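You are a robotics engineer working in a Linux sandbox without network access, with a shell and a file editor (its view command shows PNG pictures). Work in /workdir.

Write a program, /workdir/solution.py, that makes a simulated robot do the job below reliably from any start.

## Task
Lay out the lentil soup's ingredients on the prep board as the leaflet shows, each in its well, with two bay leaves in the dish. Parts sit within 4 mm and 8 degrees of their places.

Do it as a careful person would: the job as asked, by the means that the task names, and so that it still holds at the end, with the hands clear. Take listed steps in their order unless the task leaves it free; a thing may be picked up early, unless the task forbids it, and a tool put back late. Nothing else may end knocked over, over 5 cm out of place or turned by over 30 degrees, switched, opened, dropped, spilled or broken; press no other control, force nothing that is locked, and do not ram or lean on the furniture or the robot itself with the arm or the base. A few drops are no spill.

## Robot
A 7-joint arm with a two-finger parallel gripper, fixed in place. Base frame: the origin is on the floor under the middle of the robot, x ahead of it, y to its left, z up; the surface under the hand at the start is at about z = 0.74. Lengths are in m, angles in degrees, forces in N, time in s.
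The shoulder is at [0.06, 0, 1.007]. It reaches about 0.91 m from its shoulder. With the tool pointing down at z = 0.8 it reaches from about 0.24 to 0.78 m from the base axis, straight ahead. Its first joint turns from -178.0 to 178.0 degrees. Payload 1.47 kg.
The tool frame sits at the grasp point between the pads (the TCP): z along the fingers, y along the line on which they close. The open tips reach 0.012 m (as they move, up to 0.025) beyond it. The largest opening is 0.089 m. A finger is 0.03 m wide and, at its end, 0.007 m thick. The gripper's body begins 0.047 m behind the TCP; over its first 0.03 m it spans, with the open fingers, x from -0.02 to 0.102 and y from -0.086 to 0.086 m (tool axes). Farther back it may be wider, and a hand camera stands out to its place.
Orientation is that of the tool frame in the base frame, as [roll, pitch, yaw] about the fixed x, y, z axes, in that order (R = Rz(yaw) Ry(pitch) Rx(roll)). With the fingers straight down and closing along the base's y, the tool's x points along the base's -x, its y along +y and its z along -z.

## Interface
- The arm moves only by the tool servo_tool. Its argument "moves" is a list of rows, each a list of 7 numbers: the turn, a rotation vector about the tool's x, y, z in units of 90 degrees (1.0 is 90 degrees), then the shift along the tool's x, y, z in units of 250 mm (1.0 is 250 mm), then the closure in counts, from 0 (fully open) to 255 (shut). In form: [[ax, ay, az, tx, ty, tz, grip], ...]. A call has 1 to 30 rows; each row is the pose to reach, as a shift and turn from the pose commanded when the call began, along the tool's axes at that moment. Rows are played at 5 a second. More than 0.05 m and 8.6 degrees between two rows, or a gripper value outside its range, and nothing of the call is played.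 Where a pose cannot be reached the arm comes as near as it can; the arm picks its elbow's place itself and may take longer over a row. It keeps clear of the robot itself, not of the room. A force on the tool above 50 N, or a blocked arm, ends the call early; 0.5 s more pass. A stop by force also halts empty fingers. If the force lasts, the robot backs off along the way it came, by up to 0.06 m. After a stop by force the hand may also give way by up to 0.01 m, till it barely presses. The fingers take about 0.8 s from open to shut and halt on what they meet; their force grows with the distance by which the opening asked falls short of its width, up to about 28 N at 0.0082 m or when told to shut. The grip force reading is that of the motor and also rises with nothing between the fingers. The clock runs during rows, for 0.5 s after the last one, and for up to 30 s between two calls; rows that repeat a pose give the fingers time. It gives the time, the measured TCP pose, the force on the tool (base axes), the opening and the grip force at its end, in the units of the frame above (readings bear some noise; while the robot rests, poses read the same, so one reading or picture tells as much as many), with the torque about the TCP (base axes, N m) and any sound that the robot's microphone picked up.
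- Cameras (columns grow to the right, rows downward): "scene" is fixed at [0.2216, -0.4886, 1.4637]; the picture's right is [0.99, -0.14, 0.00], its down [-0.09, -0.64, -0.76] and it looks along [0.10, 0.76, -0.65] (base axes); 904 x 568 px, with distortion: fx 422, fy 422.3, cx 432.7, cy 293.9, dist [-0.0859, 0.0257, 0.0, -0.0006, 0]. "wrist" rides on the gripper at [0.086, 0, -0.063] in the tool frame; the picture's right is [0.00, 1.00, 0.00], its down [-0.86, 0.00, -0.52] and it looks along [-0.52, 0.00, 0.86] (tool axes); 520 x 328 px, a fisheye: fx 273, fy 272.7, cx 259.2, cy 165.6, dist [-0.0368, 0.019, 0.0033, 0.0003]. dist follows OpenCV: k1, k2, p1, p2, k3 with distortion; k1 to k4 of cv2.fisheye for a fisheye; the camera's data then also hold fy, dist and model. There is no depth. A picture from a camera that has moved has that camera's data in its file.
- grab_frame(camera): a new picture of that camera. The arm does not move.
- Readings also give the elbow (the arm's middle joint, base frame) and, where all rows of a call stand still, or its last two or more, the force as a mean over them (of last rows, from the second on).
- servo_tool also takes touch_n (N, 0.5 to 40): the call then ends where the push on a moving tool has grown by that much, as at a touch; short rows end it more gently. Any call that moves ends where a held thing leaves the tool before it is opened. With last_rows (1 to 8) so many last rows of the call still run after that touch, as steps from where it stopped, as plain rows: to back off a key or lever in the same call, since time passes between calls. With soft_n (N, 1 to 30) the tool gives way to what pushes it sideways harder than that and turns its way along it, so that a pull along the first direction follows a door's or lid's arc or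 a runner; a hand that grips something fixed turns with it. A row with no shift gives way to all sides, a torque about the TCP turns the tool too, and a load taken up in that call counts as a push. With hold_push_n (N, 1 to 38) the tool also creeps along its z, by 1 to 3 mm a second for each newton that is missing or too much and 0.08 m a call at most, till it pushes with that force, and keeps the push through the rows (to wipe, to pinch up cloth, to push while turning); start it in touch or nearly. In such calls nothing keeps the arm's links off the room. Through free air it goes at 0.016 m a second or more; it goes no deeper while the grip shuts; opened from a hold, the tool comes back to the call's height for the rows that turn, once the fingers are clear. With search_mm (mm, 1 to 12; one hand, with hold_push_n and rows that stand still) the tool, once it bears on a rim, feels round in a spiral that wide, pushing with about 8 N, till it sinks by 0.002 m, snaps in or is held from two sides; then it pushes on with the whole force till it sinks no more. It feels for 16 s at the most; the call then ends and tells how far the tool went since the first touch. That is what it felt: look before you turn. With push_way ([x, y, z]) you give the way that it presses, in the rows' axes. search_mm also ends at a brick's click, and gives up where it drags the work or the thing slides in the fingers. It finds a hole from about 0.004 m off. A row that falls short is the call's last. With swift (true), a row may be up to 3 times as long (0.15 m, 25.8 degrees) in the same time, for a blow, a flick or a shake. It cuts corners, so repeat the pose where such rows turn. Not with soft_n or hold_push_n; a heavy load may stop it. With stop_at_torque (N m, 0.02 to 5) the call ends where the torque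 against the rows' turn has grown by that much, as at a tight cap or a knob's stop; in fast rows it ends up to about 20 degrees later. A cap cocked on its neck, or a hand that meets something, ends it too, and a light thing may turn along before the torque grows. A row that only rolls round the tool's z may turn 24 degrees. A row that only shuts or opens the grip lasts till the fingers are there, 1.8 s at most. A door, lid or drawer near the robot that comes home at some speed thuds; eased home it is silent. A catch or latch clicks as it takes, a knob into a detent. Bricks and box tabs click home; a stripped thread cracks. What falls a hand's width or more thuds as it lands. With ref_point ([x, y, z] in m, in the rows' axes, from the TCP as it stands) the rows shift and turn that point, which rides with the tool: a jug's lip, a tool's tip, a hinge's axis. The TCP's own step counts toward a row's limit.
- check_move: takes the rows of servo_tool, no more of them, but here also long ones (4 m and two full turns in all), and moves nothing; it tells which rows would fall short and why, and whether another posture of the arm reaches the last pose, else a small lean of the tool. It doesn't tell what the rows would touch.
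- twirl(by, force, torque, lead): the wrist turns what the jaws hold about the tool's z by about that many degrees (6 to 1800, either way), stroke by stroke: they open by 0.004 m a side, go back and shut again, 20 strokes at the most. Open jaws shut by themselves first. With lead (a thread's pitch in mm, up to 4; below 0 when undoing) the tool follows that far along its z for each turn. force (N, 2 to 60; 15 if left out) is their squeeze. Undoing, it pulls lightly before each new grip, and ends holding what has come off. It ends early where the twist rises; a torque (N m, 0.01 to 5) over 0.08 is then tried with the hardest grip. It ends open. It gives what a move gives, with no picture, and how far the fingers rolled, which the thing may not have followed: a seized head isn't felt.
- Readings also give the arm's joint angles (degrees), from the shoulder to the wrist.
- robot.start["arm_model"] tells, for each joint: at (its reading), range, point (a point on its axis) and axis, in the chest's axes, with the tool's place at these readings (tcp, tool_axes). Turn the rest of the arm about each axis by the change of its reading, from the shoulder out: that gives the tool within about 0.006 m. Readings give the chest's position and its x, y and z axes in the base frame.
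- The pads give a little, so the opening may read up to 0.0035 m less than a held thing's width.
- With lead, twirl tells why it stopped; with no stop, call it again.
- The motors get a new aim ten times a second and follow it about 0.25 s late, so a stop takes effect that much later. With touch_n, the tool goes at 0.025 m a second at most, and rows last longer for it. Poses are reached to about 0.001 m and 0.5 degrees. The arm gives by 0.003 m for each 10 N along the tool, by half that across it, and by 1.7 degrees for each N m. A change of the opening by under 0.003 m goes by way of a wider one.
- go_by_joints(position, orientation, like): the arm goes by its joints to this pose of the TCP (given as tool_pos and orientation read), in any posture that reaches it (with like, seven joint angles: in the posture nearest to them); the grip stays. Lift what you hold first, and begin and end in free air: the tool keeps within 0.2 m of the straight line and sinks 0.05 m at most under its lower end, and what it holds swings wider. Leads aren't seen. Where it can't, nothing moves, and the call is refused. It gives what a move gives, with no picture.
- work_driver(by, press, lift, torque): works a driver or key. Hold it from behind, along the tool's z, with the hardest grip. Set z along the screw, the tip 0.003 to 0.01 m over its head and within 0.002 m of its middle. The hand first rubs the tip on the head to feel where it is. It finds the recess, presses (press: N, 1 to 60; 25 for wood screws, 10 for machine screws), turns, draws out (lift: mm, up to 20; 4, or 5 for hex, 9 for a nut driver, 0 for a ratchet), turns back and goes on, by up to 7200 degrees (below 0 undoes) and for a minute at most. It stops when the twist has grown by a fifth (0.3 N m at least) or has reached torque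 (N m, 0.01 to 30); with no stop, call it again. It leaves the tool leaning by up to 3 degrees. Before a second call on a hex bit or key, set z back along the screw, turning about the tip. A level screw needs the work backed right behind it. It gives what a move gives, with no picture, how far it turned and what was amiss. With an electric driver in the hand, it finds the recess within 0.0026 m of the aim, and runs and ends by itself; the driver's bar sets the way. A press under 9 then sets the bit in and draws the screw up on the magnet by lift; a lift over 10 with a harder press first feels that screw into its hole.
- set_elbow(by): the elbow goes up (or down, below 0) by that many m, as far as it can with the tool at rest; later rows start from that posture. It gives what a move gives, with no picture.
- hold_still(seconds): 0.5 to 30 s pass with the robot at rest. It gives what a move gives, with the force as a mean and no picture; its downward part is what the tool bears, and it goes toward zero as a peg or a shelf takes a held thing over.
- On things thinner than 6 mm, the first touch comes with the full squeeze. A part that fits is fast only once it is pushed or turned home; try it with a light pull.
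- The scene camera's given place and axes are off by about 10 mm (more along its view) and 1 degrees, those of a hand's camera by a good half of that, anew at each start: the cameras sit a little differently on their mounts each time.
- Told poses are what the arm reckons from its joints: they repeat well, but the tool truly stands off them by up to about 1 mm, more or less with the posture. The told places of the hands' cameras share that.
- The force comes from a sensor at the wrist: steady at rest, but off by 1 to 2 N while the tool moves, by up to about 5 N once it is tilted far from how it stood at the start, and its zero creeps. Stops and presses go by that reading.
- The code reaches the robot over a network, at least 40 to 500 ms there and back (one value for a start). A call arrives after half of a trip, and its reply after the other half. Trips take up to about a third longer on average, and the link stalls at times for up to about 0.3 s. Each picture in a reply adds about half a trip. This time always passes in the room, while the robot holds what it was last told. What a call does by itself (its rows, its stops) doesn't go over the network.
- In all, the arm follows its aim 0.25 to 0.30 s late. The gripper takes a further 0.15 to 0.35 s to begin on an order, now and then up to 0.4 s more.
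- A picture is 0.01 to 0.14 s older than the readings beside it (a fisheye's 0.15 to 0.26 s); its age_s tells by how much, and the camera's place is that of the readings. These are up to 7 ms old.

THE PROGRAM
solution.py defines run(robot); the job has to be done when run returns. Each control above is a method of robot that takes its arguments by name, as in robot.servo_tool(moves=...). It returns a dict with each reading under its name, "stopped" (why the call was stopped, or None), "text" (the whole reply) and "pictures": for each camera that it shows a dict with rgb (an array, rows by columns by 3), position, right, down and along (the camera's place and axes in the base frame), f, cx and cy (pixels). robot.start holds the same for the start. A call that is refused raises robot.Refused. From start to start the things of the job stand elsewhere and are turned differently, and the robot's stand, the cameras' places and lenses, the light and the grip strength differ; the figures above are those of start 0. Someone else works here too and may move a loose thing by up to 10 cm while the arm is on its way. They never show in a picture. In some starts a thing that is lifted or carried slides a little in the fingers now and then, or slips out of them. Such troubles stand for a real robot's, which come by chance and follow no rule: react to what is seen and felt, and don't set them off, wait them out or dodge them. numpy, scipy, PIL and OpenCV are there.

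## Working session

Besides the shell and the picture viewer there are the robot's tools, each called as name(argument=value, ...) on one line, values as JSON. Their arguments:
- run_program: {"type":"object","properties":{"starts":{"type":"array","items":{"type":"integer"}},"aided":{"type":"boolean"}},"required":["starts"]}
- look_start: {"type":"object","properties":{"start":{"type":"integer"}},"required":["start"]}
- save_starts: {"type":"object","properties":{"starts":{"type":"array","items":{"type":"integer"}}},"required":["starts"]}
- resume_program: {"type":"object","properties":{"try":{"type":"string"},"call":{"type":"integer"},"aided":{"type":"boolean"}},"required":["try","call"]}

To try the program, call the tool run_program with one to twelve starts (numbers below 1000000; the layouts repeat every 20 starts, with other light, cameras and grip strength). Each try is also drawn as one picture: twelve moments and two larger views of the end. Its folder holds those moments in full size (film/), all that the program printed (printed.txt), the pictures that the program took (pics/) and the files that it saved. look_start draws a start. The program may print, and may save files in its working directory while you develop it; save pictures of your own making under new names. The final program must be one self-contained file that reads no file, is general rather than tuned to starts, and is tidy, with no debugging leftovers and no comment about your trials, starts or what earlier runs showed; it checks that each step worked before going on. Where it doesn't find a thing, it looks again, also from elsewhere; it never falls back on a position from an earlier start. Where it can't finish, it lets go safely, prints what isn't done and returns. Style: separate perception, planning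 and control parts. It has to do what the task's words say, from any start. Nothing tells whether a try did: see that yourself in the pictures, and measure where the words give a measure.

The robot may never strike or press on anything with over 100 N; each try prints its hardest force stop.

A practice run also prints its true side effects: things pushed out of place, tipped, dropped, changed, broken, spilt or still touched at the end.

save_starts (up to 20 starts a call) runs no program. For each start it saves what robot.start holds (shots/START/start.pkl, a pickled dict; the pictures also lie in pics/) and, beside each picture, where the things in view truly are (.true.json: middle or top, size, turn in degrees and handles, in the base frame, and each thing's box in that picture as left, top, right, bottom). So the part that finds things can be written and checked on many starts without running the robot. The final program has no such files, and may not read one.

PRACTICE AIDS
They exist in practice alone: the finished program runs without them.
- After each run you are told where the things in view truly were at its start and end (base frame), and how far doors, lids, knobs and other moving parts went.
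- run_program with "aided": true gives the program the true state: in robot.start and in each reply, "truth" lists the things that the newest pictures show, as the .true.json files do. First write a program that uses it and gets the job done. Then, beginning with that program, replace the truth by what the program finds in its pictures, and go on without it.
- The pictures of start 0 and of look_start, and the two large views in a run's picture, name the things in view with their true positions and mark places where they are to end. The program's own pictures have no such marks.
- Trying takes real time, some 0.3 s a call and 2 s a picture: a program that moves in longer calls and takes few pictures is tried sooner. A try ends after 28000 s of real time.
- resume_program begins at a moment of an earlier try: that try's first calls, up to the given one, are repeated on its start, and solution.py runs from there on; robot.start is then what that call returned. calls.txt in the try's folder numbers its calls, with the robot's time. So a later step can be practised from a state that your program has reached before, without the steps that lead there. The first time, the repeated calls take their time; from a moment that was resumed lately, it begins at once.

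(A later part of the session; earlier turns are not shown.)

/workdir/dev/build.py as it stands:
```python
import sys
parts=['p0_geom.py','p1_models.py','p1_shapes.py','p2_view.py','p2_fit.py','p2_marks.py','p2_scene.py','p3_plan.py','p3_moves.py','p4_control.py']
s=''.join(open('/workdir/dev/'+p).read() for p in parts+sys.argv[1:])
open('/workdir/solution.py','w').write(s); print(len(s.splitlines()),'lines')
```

```bash
cd /workdir; for s in 0 5 8; do echo "--- $s"; awk '/DROP|fell short/{f=1} f' runs/017_start$s/log.txt | head -38 | cut -c1-190 | grep -v SLIDE; done
```

```text
--- 0
 141.2 TROUBLE in carry the arm fell short
 143.1     SHORT [ 0.681 -0.084  0.877] [23. 11. 45.] gap [0.014 0.361] [-13.2, 71.2, 1.1, 21.3, 11.7, 108.6, -56.5] clock: 143.1 | tool_pos: [0.679, -0.0842, 0.8632] | orientation: [-155.5,
 143.1 TROUBLE in carry the arm fell short
 148.1     feel short 96.7 F [-0.2, -0.4, 0.5] w 0.002
 149.5     grip 22.0 -> 22.0 0.1 N
 153.5     SHORT [ 0.684 -0.091  0.872] [23. 10. 45.] gap [0.04 0.  ] [-10.5, 73.0, -13.9, 23.2, 24.7, 105.7, -60.3] clock: 153.5 | tool_pos: [0.6836, -0.0911, 0.8325] | orientation: [-155.8
 153.5 after drop 
 160.8     examine #16 first leaf [0.86, 0.8, 0.79] (314.5 -110.7 -18.7 y-2 t1) TRUE(314.7 -110.5 -18.0 y-1 t3)
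 160.8 == first leaf
 160.8     plan lean 0/1 roll -41/-54 tip -1.4 spare 0.107 target (127.0 -59.0 10.0 y-0 t0)
 165.0     follow #17 first leaf 0.76 (314.0 -110.3 -19.0 y-2 t1) TRUE(314.7 -110.5 -18.0 y-1 t3)
 165.0     plan lean 0/1 roll -40/-54 tip -1.4 spare 0.108 target (127.0 -59.0 10.0 y-0 t0)
 170.5     feel short 0.7 F [0.1, 0.2, 0.8] w 0.0409
 174.6     stop: stopped in row 1: the held thing left the tool; the commanded pose is  None {} F [1.1, 0.3, 2.5]
 175.9     grip 18.5 -> 18.0 0.1 N
 177.3     grip 28.5 -> 28.1 0.0 N
 178.8     grip 17.1 -> 17.1 0.2 N
 178.8 TROUBLE in take the grip is wrong
 180.2     grip 27.1 -> 26.7 0.0 N
 191.0     examine #19 first leaf [0.76, 0.8, 0.67] (313.8 -117.1 -18.2 y-2 t1) TRUE(314.0 -116.9 -18.0 y-2 t3)
 191.0     sits False [196.    1.8   1. ]
 191.0     plan lean 1/1 roll -40/-54 tip -1.4 spare 0.113 target (127.0 -59.0 10.0 y-0 t0)
 197.6     follow #20 first leaf 0.81 (313.4 -116.8 -18.3 y-2 t1) TRUE(314.0 -116.9 -18.0 y-2 t3)
 197.6     plan lean 1/1 roll -40/-54 tip -1.4 spare 0.114 target (127.0 -59.0 10.0 y-0 t0)
 203.1     feel short 0.6 F [-0.2, 0.1, 0.2] w 0.0403
 204.5     grip 18.5 -> 19.1 3.0 N
 206.0     grip 28.5 -> 28.1 0.1 N
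 207.2     grip 17.9 -> 19.7 3.1 N
 208.6     stop: stopped in row 3: the held thing left the tool; the commanded pose is  None {} F [0.1, -0.2, 0.6]
 208.6 TROUBLE in carry stopped in row 3: the held thing left the tool; the commanded pose is now the measured one
 210.2     grip 40.5 -> 40.0 0.0 N
 220.6     examine #22 first leaf [0.87, 0.84, 0.83] (313.3 -118.8 -18.8 y1 t0) TRUE(314.0 -118.3 -18.0 y1 t3)
 220.6     sits False [196.    0.5   0.4]
 220.6     plan lean 0/0 roll -37/-54 tip -1.4 spare 0.114 target (127.0 -59.0 10.0 y-0 t0)
 226.8     follow #23 first leaf 0.80 (312.8 -118.5 -18.8 y1 t0) TRUE(314.0 -118.3 -18.0 y1 t3)
 226.8     plan lean 0/0 roll -37/-54 tip -1.4 spare 0.114 target (127.0 -59.0 10.0 y-0 t0)
 232.3     feel short 0.6 F [-0.7, 0.6, 1.9] w 0.04
 233.8     grip 18.5 -> 18.8 1.9 N
--- 5
 207.3 DROP
 208.7     grip 10.0 -> 10.1 0.0 N
 210.3     grip 0.0 -> 0.0 22.3 N
 210.3 TROUBLE in aim it has slipped out
 212.3     grip 22.0 -> 22.0 0.0 N
 216.0 after drop 
 223.2     examine #23 second leaf [0.22, 0.75, 0.32] (36.4 40.6 1.1 y-7 t0) TRUE(35.8 41.0 1.5 y-6 t3)
 223.2 == second leaf
 223.2     plan lean 0/0 roll -73/-53 tip -1.4 spare 0.151 target (127.0 -81.0 10.0 y-0 t0)
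 226.6     follow #24 second leaf 0.89 (36.3 40.7 1.0 y-7 t0) TRUE(35.8 41.0 1.5 y-6 t3)
 226.6     plan lean 0/0 roll -73/-53 tip -1.3 spare 0.151 target (127.0 -81.0 10.0 y-0 t0)
 235.1     feel short 0.8 F [0.3, 0.5, 0.1] w 0.0403
 239.4     grip 18.5 -> 19.1 1.4 N
 240.9     grip 28.5 -> 28.1 0.0 N
 242.4     grip 17.4 -> 19.1 4.3 N
 243.8     stop: stopped in row 3: the held thing left the tool; the commanded pose is  None {} F [-0.2, 0.5, 0.0]
 243.8 TROUBLE in carry stopped in row 3: the held thing left the tool; the commanded pose is now the measured one
 245.4     grip 40.5 -> 40.0 0.0 N
 256.4     examine #26 second leaf [0.91, 0.84, 0.84] (36.3 40.4 1.4 y-4 t0) TRUE(35.8 41.0 1.5 y-4 t3)
 256.4     sits False [151.7   3.9   0.4]
 256.4     plan lean 0/0 roll 110/127 tip -1.4 spare 0.152 target (127.0 -81.0 10.0 y-0 t0)
 261.6     follow #27 second leaf 0.78 (36.7 40.8 1.3 y-4 t0) TRUE(35.8 41.0 1.5 y-4 t3)
 261.6     plan lean 0/0 roll 110/127 tip -1.4 spare 0.152 target (127.0 -81.0 10.0 y-0 t0)
 265.6     feel short 0.6 F [0.2, 0.7, 0.3] w 0.0403
 267.3     grip 18.5 -> 20.2 2.7 N
 268.7     grip 28.5 -> 28.8 0.0 N
 270.2     grip 17.8 -> 19.1 3.5 N
 287.4     feel short 0.8 F [0.4, 0.2, 0.2] w 0.0187
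 289.1     grip 22.7 -> 22.7 0.0 N
 299.5     examine #30 second leaf [0.88, 0.8, 0.67] (127.4 -81.1 -6.4 y0 t0) TRUE(127.4 -81.0 -6.4 y0 t3)
 299.5     sits True [0.5 0.3 0.4]
 299.5   done
 310.2     stop: stopped in row 9: the force on the tool changed by as much as was aske None {'touch_n': 1.5} F [0.5, 0.3, 0.1]
 310.2     feel short 4.2 F [0.5, 0.3, 0.1] w 0.0014
 313.8     stop: stopped in row 4: the held thing left the tool; the commanded pose is  None {} F [0.1, 0.4, 0.1]
 313.8 TROUBLE in slide stopped in row 4: the held thing left the tool; the commanded pose is now the measured one
 315.2     grip 12.2 -> 11.9 0.2 N
 327.4     stop: stopped in row 8: the force on the tool changed by as much as was aske None {'touch_n': 1.5} F [0.2, 0.3, -0.2]
--- 8
 136.3 DROP
 137.7     grip 10.0 -> 10.1 0.1 N
 139.0     grip 0.0 -> 0.0 22.6 N
 139.0 TROUBLE in aim it has slipped out
 140.7     grip 22.0 -> 22.1 0.1 N
 144.3 after drop 
 151.1     examine #17 first leaf [0.73, 0.17, 0.68] (41.1 37.6 0.8 y152 t0) TRUE(43.6 37.0 2.3 y-28 t3)
 151.1 == first leaf
 151.1     NO PLAN
 151.1     NO PLAN
 151.1 TROUBLE in approach there is no way to hold it
 159.1     examine #19 first leaf [0.83, 0.63, 0.79] (43.5 36.1 1.4 y-28 t0) TRUE(43.6 37.0 2.3 y-28 t3)
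 159.1     sits False [126.8  27.7   0.4]
 159.1     NO PLAN
 159.1     NO PLAN
 159.1 TROUBLE in approach there is no way to hold it
 159.1   FAILED there is no way to hold it
 159.1 == second leaf
 168.9     examine #21 rack [0.67, 0.66, 0.66] (384.4 -116.8 -8.3 y-180 t0) 
 168.9     rack #21 second leaf (409.5 -117.0 13.2 y-9 t79)TRUE(409.3 -117.1 14.9 y-5 t77)
 168.9     local board (-0.2 -1.7 0.0 y0 t0)
 168.9     sits False [285.4   1.2  78.5]
 168.9     plan lean 8/45 roll 57/37 tip 0.6 spare 0.053 target (123.8 -81.0 15.2 y-0 t45)
 173.6     plan lean 8/45 roll 57/37 tip 0.6 spare 0.053 target (123.8 -81.0 15.2 y-0 t45)
 178.1     residual (np.float64(0.0007842099739161992), np.float64(0.30197389757666937))
 181.2     feel short 0.4 F [0.1, 0.9, 0.3] w 0.0316
 183.0     grip 0.0 -> 2.0 24.0 N
 206.8     feel short 0.6 F [0.1, 0.9, 0.3] w 0.002
 208.3     grip 8.0 -> 8.1 0.2 N
 219.4     examine #25 second leaf [0.81, 0.76, 0.72] (127.0 -81.2 -7.0 y1 t0) TRUE(128.0 -80.7 -5.8 y1 t3)
 219.4     local board (-0.4 -0.8 -0.3 y-0 t0)
 219.4     sits True [1.  1.2 0.4]
 219.4   done
 227.8     stop: stopped in row 8: the force on the tool changed by as much as was aske None {'touch_n': 1.5} F [-0.1, 0.9, 1.3]
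 227.8     feel short 5.1 F [-0.1, 0.9, 1.3] w 0.002
 231.2     stop: stopped in row 4: the held thing left the tool; the commanded pose is  None {} F [0.1, 0.8, 0.8]
 231.2 TROUBLE in slide stopped in row 4: the held thing left the tool; the commanded pose is now the measured one
 232.6     grip 11.7 -> 11.5 0.1 N
```

```bash
cd /workdir/dev && wc -l p*.py dev_tail.py build.py && cat p4_control.py
```

```text
  121 p0_geom.py
   70 p1_models.py
  157 p1_shapes.py
  211 p2_fit.py
   79 p2_marks.py
  294 p2_scene.py
  120 p2_view.py
  184 p3_moves.py
   95 p3_plan.py
  403 p4_control.py
  105 dev_tail.py
    4 build.py
 1843 total


# =============================================================================
# Control: the arm, and the job.
# =============================================================================

class Trouble(Exception):
    """A step didn't go as planned."""


class DeadEnd(Trouble):
    """A trouble that is unlikely to go away with another attempt."""


# What the hand holds: the thing, its pose in the tool's frame, and the tool's pose where it was picked up.
Load = collections.namedtuple("Load", "thing grip pick")
LIGHT_GRIP, GRIP_STIFFNESS = 5.0, 28 / 0.0082


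class Arm:
    """Moves the tool through poses of the base frame."""

    def __init__(self, robot):
        self.robot, self.reading, self.opening = robot, robot.start, FULL_OPENING

    @property
    def tool(self):
        return tool_pose(self.reading)

    @property
    def width(self):
        return self.reading["gripper_width"]

    @property
    def is_holding(self):
        return self.width > 0.0008 and self.reading["grip_force"] > 1.5

    def play(self, tools, **options):
        """Plays poses as rows; tells why that was stopped, if it was."""
        closure = float(np.clip(255 * (1 - self.opening / FULL_OPENING), 0, 255))
        for first in range(0, len(tools), 30):
            steps = inverse(self.tool) @ np.array(tools[first:first + 30])
            rows = np.c_[turn_vector(steps[:, :3, :3]) / 90, steps[:, :3, 3] / 0.25, np.full(len(steps), closure)]
            try:
                self.reading = self.robot.servo_tool(moves=rows.tolist(), **options)
            except self.robot.Refused as refusal:
                raise Trouble(f"a move was refused: {refusal}") from refusal
            if self.reading["stopped"]:
                return self.reading["stopped"]
        return None

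    def rows(self, stations, step):
        """Poses through these stations, a step apart at most, and two more that let the arm settle."""
        tools = [self.tool]
        for station in stations:
            tools += list(path_steps(tools[-1], station, min(step, 0.02), 3.5))
        kept = [tools[0]]
        for tool, following in zip(tools[1:], tools[2:] + [None]):
            if following is None or np.any(np.greater(gap(kept[-1], following), (step + 1e-4, 7.1))):
                kept.append(tool)
        return kept[1:] + kept[-1:] * 2

    def go(self, *stations, step=0.04, **options):
        stopped = self.play(self.rows(stations, step), **options)
        if stopped or np.any(np.greater(gap(self.tool, stations[-1]), (0.008, 3))):
            raise Trouble(stopped or "the arm fell short")

    def go_exactly(self, tool):
        for _ in range(3):
            if np.any(np.greater(gap(self.tool, tool), (0.0007, 0.5))):
                self.go(tool, step=0.01)
        if np.any(np.greater(gap(self.tool, tool), (0.003, 2))):
            raise Trouble("the arm doesn't get to its pose")

    def feel(self, tool, force, step):
        """Goes to a pose, or as far as the first touch; tells how far short it ends."""
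        stopped = self.play(self.rows([tool], step), touch_n=force)
        if stopped and "left the tool" in stopped:
            raise Trouble(stopped)
        return gap(self.tool, tool)[0]

    def grip(self, opening):
        self.opening = opening
        if self.play([self.tool]):
            self.reading = self.robot.hold_still(seconds=0.5)

    def squeeze(self, opening):
        """Grips; where that turns out too light, once more and as much tighter as is missing."""
        self.grip(opening)
        missing = LIGHT_GRIP - self.reading["grip_force"]
        if missing > 1.5 and opening > 0:
            self.grip(opening + 0.010)
            self.grip(opening - missing / GRIP_STIFFNESS)

    def swing(self, tool, joints):
        """Goes to a pose by the joints, into the posture nearest to the given one."""
        orientation = Rotation.from_matrix(tool[:3, :3]).as_euler("xyz", degrees=True)
        try:
            self.reading = self.robot.go_by_joints(position=tool[:3, 3].tolist(), orientation=orientation.tolist(),
                                                   like=joints.tolist())
        except self.robot.Refused:
            pass
        self.go(tool)

    def picture(self, camera):
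        return self.robot.grab_frame(camera=camera)["pictures"][camera]


ATTEMPTS = 8
SLIDE = [1.5, {}]
GOOD_ENOUGH = (0.0028, 5.5, 4.0)  # distance, turn and tilt
# The points of the board's frame that the hand looks down on when it searches, round after round.
SURVEY = (((0.31, 0), (-0.32, 0)), ((0, 0),), ((-0.28, -0.12), (0.28, -0.12)), ((0.40, 0.08), (-0.40, 0.08)))


class Job:
    """Finds the kit, and lays its parts out one after the other."""

    def __init__(self, robot):
        self.arm, self.scene, self.reach = Arm(robot), Scene(), Reach(robot.start)
        self.planner, self.load, self.calibrated = Planner(self.scene, self.reach), None, False

    # Looking

    def look(self):
        view = View(self.arm.picture("wrist"), self.scene.camera)
        view.mask_hand(self.arm.tool, self.arm.width)
        if self.calibrated:
            self.scene.track_board(view)
        return view

    def travel(self, tool, opening):
        stations = self.planner.route(self.arm.tool, tool, max(self.arm.opening, opening))
        self.arm.opening = opening
        self.arm.go(*stations)

    def untangle(self):
        """Where the shoulder has wound itself up, takes the arm back to its plain posture, high over the board."""
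        if abs(self.arm.reading["joint angles"][2]) > 70:
            point = apply(self.scene.board, (0, -0.08, 0.25))
            tool = pose(point, hand_rotation(bearing(point)))
            with contextlib.suppress(Trouble):
                self.travel(tool, FULL_OPENING)
            if self.arm.tool[2, 3] > point[2] - 0.04:
                self.arm.swing(tool, self.reach.posture(tool))

    def look_at(self, point, distance, **wishes):
        self.untangle()
        tool = self.planner.viewpoint(point, distance, self.arm.tool, **wishes)
        if tool is None:
            raise Trouble("there is no place to look from")
        self.travel(tool, FULL_OPENING)
        return self.look()

    def look_down(self, x, y=0.0):
        """A picture from above a point of the board's frame."""
        spins = bearing(self.scene.board[:3, 1]) + np.array([0, 180])
        return self.look_at(apply(self.scene.board, (x, y, 0)), 0.26, spins=spins, leans=[CAMERA_SLANT])

    def look_round(self, thing):
        """Pictures of a thing from two sides."""
        first = self.look_at(thing.middle, 0.17, without=thing)
        return [first, self.look_at(thing.middle, 0.17, away_from=[first.eye - thing.middle], without=thing)]

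    def find_board(self):
        """Finds the board in the fixed camera's picture, then measures it with the hand's camera."""
        for aside in (100, 0, 50):
            overview = View(self.arm.picture("scene"), Camera())
            for _, guess in board_candidates(overview, np.array([0.25, 0, BOARD_HEIGHT]), 1.0, 0.008, 3):
                tools = np.array([viewing_pose(guess[:3, 3], 0.28, bearing(guess[:3, 1]) + spin, CAMERA_SLANT)
                                  for spin in (0, 180)])
                strain = self.reach.strain(tools)
                if np.isfinite(strain.min()):
                    self.arm.swing(tools[strain.argmin()], self.reach.posture(tools[strain.argmin()]))
                    view = self.look()
                    self.calibrated = self.scene.spot_board(view, guess) and self.measure_board(view)
                    if self.calibrated:
                        return
            tool = pose(yaw=aside) @ pose([0.4, 0, 1.05], hand_rotation(0))
            self.arm.swing(tool, self.reach.posture(tool))
        raise Trouble("the prep board isn't found")

    def measure_board(self, view):
        middle = self.scene.board[:3, 3]
        return self.scene.calibrate([view] + [self.look_at(middle, 0.24, spins=bearing(middle) + spin + np.array([-15, 0, 15]))
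                                              for spin in (70, -70)])

    def survey(self):
        """Looks over the slate for all things, and closer for those that aren't plain to see."""
        views = [self.look_down(*spot) for spot in SURVEY[0]]
        for thing in self.scene.things:
            fits = [] if thing.in_rack else self.scene.search(thing, views)
            if fits and fits[0].quality > SURE:
                self.scene.adopt(thing, fits[0].place, views, 180)
        for thing in self.scene.things:
            if thing.place is None:
                with contextlib.suppress(Trouble):
                    self.find_leaves() if thing.in_rack else self.find(thing)

    def find_leaves(self):
        """Finds the leaves that stand in the rack; gives the pictures that show them."""
        rack, leaves = self.scene.rack, [thing for thing in self.scene.parts if thing.in_rack]
        for leaf in leaves:
            leaf.place = None
        for _ in range(2):
            if rack.place is not None:
                spins = bearing(rack.place[:3, 0]) + np.arange(-45, 46, 15)
                faces = [self.look_at(rack.middle + EZ * 0.025, 0.17, spins=spins + side) for side in (0, 180)]
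                if self.scene.examine(rack, faces):
                    for leaf in leaves:
                        self.scene.search_rack(leaf, faces)
                    return faces
            self.find(rack)
        return []

    def find(self, thing):
        """Finds a thing, near its last place or else anywhere; gives the pictures that show it."""
        views = self.find_leaves() if thing.in_rack else []
        if thing.place is not None:
            views = views or self.look_round(thing)
            if thing.in_rack or self.scene.examine(thing, views):
                return views
        for spots in ((), *SURVEY):
            thing.place, views = None, [self.look_down(*spot) for spot in spots] or views
            for place, quality in self.scene.search(thing, views)[:2]:
                if quality > FAINT:
                    thing.place = place
                    close = self.look_round(thing)
                    if self.scene.examine(thing, close, SURE):
                        return close
        thing.place = None
        raise DeadEnd("it isn't found")

    # Handling

    def plan(self, thing):
        for room in APPROACH_ROOMS:
            move = self.planner.move(thing, self.arm.tool, room)
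            if move:
                return move
        raise DeadEnd("there is no way to hold it")

    def approach(self, thing):
        """Brings the hand over a thing, sees that all round it is as thought, and gives the move to make."""
        self.untangle()
        move = self.plan(thing)
        for wary in (True, False, False):
            self.travel(self.planner.hover(thing, move), move.opening)
            view, before = self.look(), thing.place
            if not (thing.in_rack or self.scene.follow(thing, view)) or gap(before, thing.place)[0] > 0.004:
                raise Trouble("it isn't where it was")
            gone = self.scene.gone(view, thing) if wary else []
            if thing.in_rack and self.scene.rack in gone:
                raise Trouble("the rack isn't where it was")
            for other in gone:
                with contextlib.suppress(Trouble):
                    self.find(other)
            move = self.plan(thing)
            if not gone and gap(move.pick, self.arm.tool)[1] < 15 and move.opening == self.arm.opening:
                break
        else:
            self.travel(self.planner.hover(thing, move), move.opening)
        return move

    def take(self, thing, move):
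        """Goes down to a thing and grips it."""
        self.arm.go_exactly(self.planner.hover(thing, move))
        if self.arm.feel(move.pick, 6, 0.005) > 0.002:
            raise Trouble("something is in the way")
        self.arm.go_exactly(move.pick)
        if thing.kind != "leaf" and self.scene.in_hand(thing, self.look(), self.arm.tool, move.grip).quality < LIKELY:
            raise Trouble("it isn't between the fingers")
        self.arm.squeeze(move.hold.squeeze * MM)
        if not self.arm.is_holding or abs(self.arm.width / MM - move.hold.width) > 5.5:
            raise Trouble("the grip is wrong")
        self.load = Load(thing, move.grip, move.pick)

    def carry(self, tool, extra=0.0):
        """Lifts the load and takes it to a pose, slowly enough to stop at a touch."""
        *stations, end = self.planner.route(self.arm.tool, tool, self.arm.width, self.load)
        self.arm.go(shifted(stations[0], EZ * extra), step=0.008)
        self.arm.go(*[shifted(station, EZ * extra) for station in stations], end, step=0.02, touch_n=4)

    def aim(self, move):
        """The tool's pose that sets the load on its target, from a picture that shows both."""
        thing, view = self.load.thing, self.look()
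        if not self.arm.is_holding:
            raise Trouble("it has slipped out")
        if thing.kind != "leaf":
            grip, quality = self.scene.in_hand(thing, view, self.arm.tool, self.load.grip)
            if quality < LIKELY:
                raise Trouble("it isn't seen in the hand")
            self.load = self.load._replace(grip=grip)
        return self.scene.board_in([view]) @ move.target @ pose(rotation=turn(EX * -thing.roll)) @ inverse(self.load.grip)

    def set_down(self, move):
        """Carries the load to its target, lowers it till it touches, and lets go."""
        thing = self.load.thing
        lift, press = (EZ * 0.035, 0.0) if thing.kind == "leaf" else (EZ * (WELL_DEPTH + 0.014), 0.002)
        self.carry(shifted(self.scene.board @ move.target @ inverse(move.grip), lift))
        for offset in (0, 0, *(ring(4) * 1.2 * MM)):
            drop = shifted(self.aim(move), offset)
            self.arm.go(shifted(drop, lift), step=0.01)
            self.arm.go_exactly(shifted(drop, EZ * (WELL_DEPTH + 0.004)))
            if any(self.arm.feel(shifted(drop, -EZ * press), 3, 0.0015) < press + 0.006 for _ in range(2)):
                thing.place, thing.roll = self.scene.board @ (thing.goal if thing.kind == "leaf" else move.target), 0.0
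                return self.release(min(move.hold.room * MM, move.opening - move.hold.width * MM))
            self.arm.go(shifted(drop, lift), step=0.01)
        raise Trouble("it doesn't go into its place")

    def slide(self, leaf):
        """Draws a leaf over the floor of the dish to its place, under the shut fingertips."""
        start, end = self.planner.stroke(leaf)
        self.travel(shifted(start, EZ * 0.04), 0.002)
        self.arm.go(shifted(start, EZ * 0.005), step=0.008, touch_n=4)
        self.arm.go_exactly(shifted(start, EZ * 0.005))
        self.arm.feel(shifted(start, -EZ * 0.003), SLIDE[0], 0.0007)
        self.arm.play([end @ inverse(start) @ self.arm.tool] * 0 + self.arm.rows([end @ inverse(start) @ self.arm.tool], 0.001), **SLIDE[1])
        leaf.place = self.scene.board @ leaf.goal
        self.arm.go(shifted(self.arm.tool, EZ * 0.008), step=0.002)
        self.arm.go(shifted(self.arm.tool, EZ * 0.05))

    def release(self, room):
        """Opens the fingers by so much, and draws them off what is between them."""
        self.load = None
        self.arm.grip(min(self.arm.width + room, FULL_OPENING))
        self.arm.go(shifted(self.arm.tool, way_out(self.arm.tool) * 0.025), step=0.005)
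        self.arm.go(shifted(self.arm.tool, EZ * 0.04))

    def let_go(self):
        """After trouble: puts back what the hand still holds, and withdraws."""
        room = 0.010
        if self.load:
            thing, grip, pick = self.load
            with contextlib.suppress(Trouble):
                if self.arm.is_holding:
                    self.carry(shifted(pick, EZ * 0.045), extra=0.035)
                    self.arm.feel(shifted(pick, -EZ * 0.002), 3, 0.003)
            with contextlib.suppress(Trouble):
                if self.arm.is_holding and gap(self.arm.tool, pick)[0] > 0.044:
                    self.arm.feel(shifted(self.arm.tool, -EZ * 0.15), 3, 0.003)
            room = max(room, hold_of(thing).width * MM + APPROACH_ROOMS[0] - self.arm.width)
            thing.place, thing.roll = self.scene.settled(thing, self.arm.tool @ grip), 0.0
        with contextlib.suppress(Trouble):
            self.release(room)

    def sits(self, thing, views):
        """Whether these pictures show a thing in its place."""
        board = self.scene.board_in(views)
        if thing.kind == "sausage" and self.scene.misfit(thing, board)[0] < GOOD_ENOUGH[0]:
            spins = bearing(board[:3, 1]) + np.arange(-30, 31, 15)
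            self.scene.measure_roll(thing, [self.look_at(thing.middle, 0.19, spins=spins + side, leans=[-24], without=thing)
                                            for side in (0, 180)])
        return np.all(np.less(self.scene.misfit(thing, board), GOOD_ENOUGH)) and not thing.roll

    def bring(self, thing):
        """Moves a thing toward its place."""
        in_dish = thing.kind == "leaf" and np.linalg.norm(thing.middle - (self.scene.board @ self.scene.dish.goal)[:3, 3]) < 0.03
        if in_dish:
            return self.slide(thing)
        move = self.approach(thing)
        self.take(thing, move)
        self.set_down(move)

    def lay_out(self, thing):
        """Brings one thing to its place; gives what is amiss if that fails."""
        amiss, dead_ends = None, 0
        doubt = thing.place is None or thing.in_rack or self.scene.misfit(thing, self.scene.board)[0] < 0.02
        for attempt in range(ATTEMPTS + 1):
            try:
                if doubt and self.sits(thing, self.find(thing)):
                    return None
                amiss, doubt = "it doesn't sit right", True
                if attempt < ATTEMPTS:
                    self.bring(thing)
            except DeadEnd as trouble:
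                amiss, doubt, dead_ends = str(trouble), True, dead_ends + 1
                if dead_ends > 1:
                    break
            except Trouble as trouble:
                amiss, doubt = str(trouble), True
                self.let_go()
        return amiss

    def carry_out(self):
        """Does the job; gives what isn't done."""
        self.find_board()
        self.survey()
        faults = {thing: self.lay_out(thing) for thing in self.scene.parts}
        view = self.look_down(0)
        for thing in self.scene.parts:
            if faults[thing] or not self.scene.follow(thing, view) or self.scene.misfit(thing, self.scene.board)[0] > 0.004:
                faults[thing] = self.lay_out(thing)
        self.look_down(0)
        return [f"{thing.name}: {fault}" for thing, fault in faults.items() if fault]


def run(robot):
    try:
        faults = Job(robot).carry_out()
    except Trouble as trouble:
        faults = [str(trouble)]
    print("Not done: " + "; ".join(faults) if faults else "All parts are in their places.")
```

```bash
cd /workdir/dev && cat p3_plan.py p3_moves.py
```

```text
# =============================================================================
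# Planning: what the hand can reach, what it would touch, and how to hold a thing.
# =============================================================================

FULL_OPENING = 0.0888
CAMERA_PLACE, CAMERA_SLANT = np.array([0.086, 0, -0.063]), 31.0


def tip_reach(opening):
    """How far the fingertips stand beyond the TCP; the fingers swing on links of 55 mm."""
    return np.sqrt(0.055 ** 2 - (opening / 2 - 0.009) ** 2) - 0.030


def hand_boxes(opening):
    """The hand as boxes (low corner, high corner) in the tool frame; the fingers come first."""
    tip, pad = tip_reach(opening), opening / 2
    boxes = []
    for half_width, thickness, near, far in ((0.015, 0.0075, 0.0, 0.018), (0.015, 0.014, 0.018, 0.038),
                                             (0.017, 0.026, 0.038, 0.052), (0.017, 0.036, 0.052, 0.070)):
        boxes.append(((-half_width, pad, tip - far), (half_width, pad + thickness, tip - near)))
        boxes.append(((-half_width, -pad - thickness, tip - far), (half_width, -pad, tip - near)))
    knuckle = min(pad + 0.049, 0.087)
    boxes += [((-0.008, -knuckle, -0.100), (0.008, knuckle, tip - 0.062)),
              ((-0.024, -0.054, -0.090), (0.024, 0.054, -0.047)),
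              ((-0.042, -0.054, -0.290), (0.042, 0.054, -0.090)),
              ((-0.058, -0.020, -0.140), (-0.020, 0.020, -0.078)),
              ((0.068, -0.020, -0.095), (0.112, 0.020, -0.052))]
    return np.array(boxes)


@functools.lru_cache(maxsize=None)
def hand_points(opening):
    """Points on the edges and faces of the hand."""
    points = []
    for low, high in hand_boxes(opening):
        spacing = 0.008 if high[2] > 0.01 else 0.018 if high[2] > -0.085 else 0.05
        axes = [np.linspace(a, b, int(np.ceil((b - a) / spacing)) + 1) for a, b in zip(low, high)]
        grid = np.stack(np.meshgrid(*axes), -1).reshape(-1, 3)
        points.append(grid[np.any((grid == low) | (grid == high), axis=1)])
    return np.vstack(points)


class Reach:
    """The arm's reach, from the model of its joints."""

    def __init__(self, start):
        model = start["arm_model"]
        axes, origin = np.array(start["chest axes"]).T, np.array(start["chest position"])
        self.at, self.limits = np.array(model["at"]), np.array(model["range"])
        self.points = np.array(model["point"]) @ axes.T + origin
        self.axes = unit(np.array(model["axis"]) @ axes.T)
        self.tool = tool_pose(start)
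        self.shoulder, elbow, wrist = self.points[[1, 3, 5]]
        self.length = np.linalg.norm(elbow - self.shoulder) + np.linalg.norm(wrist - elbow)
        offset = apply(inverse(self.tool), wrist)
        self.behind, self.aside = -offset[2], np.hypot(*offset[:2])

    def spare(self, tools):
        """By how much the arm could still stretch at these tool poses."""
        z = tools[..., :3, 2]
        arm = tools[..., :3, 3] - self.behind * z - self.shoulder
        along = np.sum(arm * z, -1)
        across = np.sqrt(np.maximum(np.sum(arm * arm, -1) - along ** 2, 0))
        return self.length - np.hypot(along, across - self.aside)

    def strain(self, tools):
        """A cost that grows near the limits of the arm and is infinite beyond them."""
        spare, roll = self.spare(tools), np.abs(wrist_roll(tools))
        lean = angle_between(tools[..., :3, 2], -EZ)
        cost = np.maximum(0.035 - spare, 0) / 0.015 + np.maximum(roll - 115, 0) / 20 + (lean / 25) ** 2
        return np.where((spare > 0.008) & (roll < 158) & (lean < 62), cost, np.inf)

    def posture(self, tool):
        """Joint angles for a tool pose, with the elbow up and over the line to the tool."""
        joints = np.array([bearing(tool[:3, 3]), 10, 0, 100, 0, 70, -wrist_roll(tool)], float)
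        for _ in range(60):
            chain, points, axes = np.eye(4), [], []
            for point, axis, angle in zip(self.points, self.axes, joints - self.at):
                points.append(apply(chain, point))
                axes.append(chain[:3, :3] @ axis)
                rotation = turn(axis * angle)
                chain = chain @ pose(point - rotation @ point, rotation)
            now = chain @ self.tool
            error = np.r_[tool[:3, 3] - now[:3, 3], 0.3 * np.radians(turn_vector(tool[:3, :3] @ now[:3, :3].T))]
            jacobian = np.vstack([np.cross(axes, now[:3, 3] - points).T, 0.3 * np.transpose(axes)])
            jacobian[:, 2] = 0
            step = jacobian.T @ np.linalg.solve(jacobian @ jacobian.T + 1e-4 * np.eye(6), error)
            joints = np.clip(joints + np.clip(np.degrees(step), -20, 20), *self.limits.T)
        return joints


def tool_pose(reading):
    return pose(reading["tool_pos"], Rotation.from_euler("xyz", reading["orientation"], degrees=True).as_matrix())


# How a kind of thing is held (mm): the point to pinch; the bearings along which the fingers may close and
# the leans that they may have about that line; its width there; the opening that squeezes it enough; how much
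# wider they open to let go; how far beyond that point the fingertips reach, at most and at least; and how far
# they keep over the ground.
Hold = collections.namedtuple("Hold", "point bearings leans width squeeze room cover least_cover ground_gap")
ALL_ROUND, ANY_LEAN, SOME_LEAN = range(0, 180, 10), range(-56, 57, 8), range(-24, 25, 6)
TIN_HOLD = Hold((0, 0, 5), ALL_ROUND, ANY_LEAN, 40, 0, 10, 9.5, -1, 1.8)
HOLDS = {
    "jar": Hold((0, 0, 17), ALL_ROUND, ANY_LEAN, 56, 0, 10, 15, 6, 2),
    "coriander": TIN_HOLD,
    "cumin": TIN_HOLD,
    "oregano": TIN_HOLD,
    "tomato": Hold((0, 0, -1), ALL_ROUND, ANY_LEAN, 52, 47.2, 12, 10, 3, 1),
    "onion": Hold((0, 0, 1), ALL_ROUND, ANY_LEAN, 50, 46.2, 10, 10, 3, 1),
    "potato": Hold((0, 0, 0), [90], ANY_LEAN, 43, 38.5, 10, 10, 2, 1),
    "squash": Hold((0, 0, 0), [90], SOME_LEAN, 38, 35.2, 10, 9, 5, -1),
    "sausage": Hold((0, 2.5, 0), [90], SOME_LEAN, 28, 25.2, 2, 4, 1, 0.3),
    "dish": Hold((0, 0, 1.5), range(0, 360, 10), [0], 6, 0, 10, 0, -2, 0.5),
    "leaf": Hold((12, 0, 0), None, range(-16, 17, 8), 2, 0, 6, 0, -1, 1)}
FLAT_LEAF_HOLD = Hold((0, 0, 0), [90], [0], 20.5, 18.5, 4, 2, 0, -1)
DISH_WALL = (0.0405, 18.0)  # where the dish is pinched: the wall's radius, and the fingers' slant
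APPROACH_ROOMS = (0.020, 0.008)  # how much wider than a thing the fingers come down; the second where it is tight
LEANING_ROOM = 0.010  # and how much wider still round a leaf that leans in its slot
# A leaf from the rack is let go aslant with its stalk down, so that it falls flat on its place; one that was
# picked up flat is let go where the fingers are just clear of the dish.
LEAF_RELEASE = pose([-0.0244, 0, 0], turn(EY * -45)) @ pose([0.030, 0, 0])
FLAT_LEAF_RELEASE = pose(EZ * 0.016)

# One move of a thing: the opening and the tool's pose at the pick, the thing's pose in the tool's frame, and its
# target on the board.
Move = collections.namedtuple("Move", "hold opening pick grip target")


def hold_of(thing):
    """How a thing is held as it lies now; a potato that has rolled is pinched along the axis of that roll."""
    hold = HOLDS[thing.kind]
    if thing.kind == "leaf" and not thing.in_rack:
        return FLAT_LEAF_HOLD
    if thing.kind == "potato" and thing.tilt > 15:
        across = bearing(thing.place[2, :3]) + 90
        width = np.ptp(thing.shape.spots @ heading(across)) / MM
        return hold._replace(bearings=across + np.array([-10, 0, 10]), width=width, squeeze=width - 4.5)
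    return hold


def grasps(thing, hold, place):
    """The tool's poses, in the thing's frame, at which it can be pinched."""
    tools, down = [], -place[2, :3]
    for across in [EZ] if hold.bearings is None else map(heading, hold.bearings):
        point, along = np.array(hold.point) * MM, unit(down - (down @ across) * across)
        if thing.kind == "dish":
            slant = turn(np.cross(EZ, across) * DISH_WALL[1])
            point, along, across = point + across * DISH_WALL[0], slant @ -EZ, slant @ across
        for lean, y in itertools.product(hold.leans, (across, -across)):
            z = turn(across * lean) @ along
            tools.append(pose(point + z * (hold.cover * MM - tip_reach(hold.width * MM)), np.c_[np.cross(y, z), y, z]))
    return np.array(tools)


def way_out(tool):
    """The most upward direction in which the fingers can slide off what is between them."""
    return unit(EZ - tool[2, 1] * tool[:3, 1])


def viewing_pose(point, distance, spin, lean, stretch=0):
    """The tool's pose at which the camera looks at a point; the stretch leans the fingers away from the base."""
    rotation = hand_rotation(0, stretch, bearing(point)) @ FINGERS_DOWN @ hand_rotation(spin, lean, spin)
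    return pose(point - rotation @ (CAMERA_PLACE + distance * turn(EY * -CAMERA_SLANT) @ EZ), rotation)


class Planner:
    """Chooses grasps, viewpoints and routes."""

    def __init__(self, scene, reach):
        self.scene, self.reach = scene, reach

    @staticmethod
    def crowding(terrain, tools, opening):
        """A cost that grows as the hand comes near to things, and is infinite where it might touch any."""
        points = carried(tools, hand_points(opening))
        cost = np.where(terrain.headroom(points).min(1) < -1.5 * MM, np.inf, 0)
        for margin, price in ((0.004, np.inf), (0.008, 2.0), (0.014, 0.7)):
            cost += np.where(terrain.headroom(points, margin, False).min(1) < 0.7 * margin, price, 0)
        return cost

    def targets(self, thing):
        """Where a thing may be let go, in the board's frame, with a price for each; the dear ones need a second move."""
        if thing.kind == "leaf":
            return np.array([thing.goal @ (LEAF_RELEASE if thing.in_rack else FLAT_LEAF_RELEASE)]), np.zeros(1)
        yaws = np.arange(-180, 180, 10) if WELLS[thing.name][4] else np.zeros(1)
        prices = np.abs(yaws) / 40 if thing.is_round else (yaws != 0) * (8 + np.abs(yaws) / 10)
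        targets = [thing.goal @ pose(yaw=yaw) for yaw in yaws]
        for left in (40, 70, 90) if thing.shape.dots and thing.tilt > 60 else ():
            rotation = turn(unit(np.cross(thing.place[:3, 2], EZ)) * (thing.tilt - left)) @ thing.place[:3, :3]
            middle = [*thing.goal[:2, 3], -WELL_DEPTH - np.min(thing.shape.spots @ rotation[2])]
            targets += [pose(middle, turn(EZ * yaw) @ rotation) for yaw in yaws]
            prices = np.r_[prices, np.full(len(yaws), 30 + left / 3)]
        return np.array(targets), prices

    def move(self, thing, tool, room):
        """The best move of a thing toward its goal, with the hand now at this pose; None if there is none."""
        terrain, hold = self.scene.terrain(thing), hold_of(thing)
        place = min(self.scene.slots(), key=lambda slot: gap(slot, thing.place)[0]) if thing.in_rack else thing.place
        tools, (targets, prices) = grasps(thing, hold, place), self.targets(thing)
        picks, drops = place @ tools, self.scene.board @ targets[:, None] @ tools
        near = np.linalg.norm(tool[:3, 3] - thing.middle) < 0.12
        bounds = (self.reach.strain(picks) + self.reach.strain(picks + np.outer([0, 0, 0.05, 0], [0, 0, 0, 1]))
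                  + near * np.linalg.norm(picks[:, :3, :3] - tool[:3, :3], axis=(1, 2)) * 4
                  + self.reach.strain(drops) + prices[:, None])
        width, best, least = hold.width * MM, None, np.inf
        opening = min(width + room + LEANING_ROOM * thing.in_rack, FULL_OPENING)
        tips = np.array(list(itertools.product((-0.015, 0.015), np.outer((-1, 1), (width / 2, width / 2 + 0.007)).ravel(),
                                               [tip_reach(width)])))
        for batch in np.array_split(np.argsort(bounds, axis=None), bounds.size // 120 + 1):
            target, grasp = np.unravel_index(batch, bounds.shape)
            if bounds[target[0], grasp[0]] >= least:
                break
            ends = picks[grasp], drops[target, grasp]
            back = np.max([(hold.ground_gap * MM - terrain.clear_of_ground(carried(end, tips)).min(1))
                           / np.maximum(-end[:, 2, 2], 0.1) for end in ends] + [np.zeros(len(batch))], axis=0)
            for end in ends:
                end[:, :3, 3] -= end[:, :3, 2] * back[:, None]
            cost = (bounds[target, grasp] + np.where(back > (hold.cover - hold.least_cover) * MM, np.inf, back / 0.003)
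                    + self.crowding(terrain, ends[0], opening)
                    + self.crowding(terrain, ends[1], width + min(hold.room * MM, room)))
            index = cost.argmin()
            if cost[index] < least:
                pick = ends[0][index]
                best, least = Move(hold, opening, pick, inverse(pick) @ place, targets[target[index]]), cost[index]
        return best

    def stroke(self, leaf):
        """The tool's poses at the start and the end of a stroke that slides a leaf to its goal under the shut fingertips."""
        strokes = []
        for spin in (0, 180):
            strokes.append(np.array([pose([*place[:2, 3], leaf.middle[2] + tip_reach(0)], hand_rotation(bearing(place[:3, 0]) + spin))
                                     for place in (leaf.place, self.scene.board @ leaf.goal)]))
        return min(strokes, key=lambda ends: self.reach.strain(ends).sum())

    def hover(self, thing, move):
        """The pose from which the hand looks at a thing before it goes down to it."""
        top = apply(thing.place, thing.shape.corners)[:, 2].max()
        out = way_out(move.pick)
        return shifted(move.pick, out * max(0.05, (top + 0.04 - move.pick[2, 3]) / out[2]))

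    def viewpoint(self, point, distance, tool, spins=range(0, 360, 15), leans=(0,), away_from=(), without=None):
        """A pose from which the camera sees a point, from another side than the given directions."""
        terrain = self.scene.terrain(without)
        ways = np.array(list(itertools.product((distance, distance + 0.04), spins, leans, (0, 15, 30))))
        tools = np.array([viewing_pose(point, *way) for way in ways])
        eyes = carried(tools, CAMERA_PLACE[None])[:, 0]
        cost = (self.reach.strain(tools) + np.abs(wrist_roll(tools) - wrist_roll(tool)) / 150 + ways[:, 3] / 8
                + np.linalg.norm(eyes - point, axis=1) / 0.04 + 3 * terrain.hidden(point + 0.01 * EZ, eyes)
                + sum(np.maximum(45 - angle_between(eyes - point, other), 0) / 8 for other in away_from)
                + np.where(self.scene.terrain().headroom(carried(tools, hand_points(FULL_OPENING)), 0.02).min(1) < 0.02,
                           np.inf, 0))
        return tools[cost.argmin()] if np.isfinite(cost.min()) else None

    def route(self, start, end, opening, load=None):
        """Tool poses from start to end.  An empty hand goes over all things; a load is kept low, and led round them."""
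        line = np.concatenate([start[None], path_steps(start, end, 0.015, 7)])
        span, shares = end[:3, 3] - start[:3, 3], np.linspace(0, np.pi, len(line))
        points, bends, margin, floor = hand_points(opening), [(0, 0)], 0.014, -np.inf
        if load:
            points = np.vstack([points, apply(load.grip, load.thing.shape.spots[:200])])
            bends = itertools.product(np.linspace(-0.24, 0.24, 7), (0, -0.08, 0.08))
            margin = 0.012
        elif np.hypot(*span[:2]) > 0.03:
            floor = self.scene.board[2, 3] + 0.11
        terrain, routes = self.scene.terrain(load and load.thing), []
        for bulge, wiggle in bends:
            tools = line.copy()
            tools[:, :3, 3] += np.outer(bulge * np.sin(shares) + wiggle * np.sin(2 * shares), np.cross(EZ, span))
            along = np.r_[0, np.cumsum(np.linalg.norm(np.diff(tools[:, :2, 3], axis=0), axis=1))]
            needed = np.maximum(tools[:, 2, 3] + margin - terrain.headroom(carried(tools, points), margin).min(1), floor)
            slack = np.maximum(np.abs(along - along[:, None]) - 0.015, 0)
            tools[:, 2, 3] = np.maximum(tools[:, 2, 3], np.max(needed - 0.8 * slack, axis=1))
            stray = box_distance(apply(terrain.into, tools[:, :3, 3]), np.subtract(SLATE_HALF, 0.05))
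            cost = (np.mean(tools[:, 2, 3] - line[:, 2, 3]) + 0.01) * (along[-1] + 0.05)
            routes.append((cost + max(stray.max() - max(stray[0], stray[-1], 0), 0)
                           + np.any(self.reach.spare(tools) < 0.004), tools))
        return [*min(routes, key=lambda route: route[0])[1], end]
```

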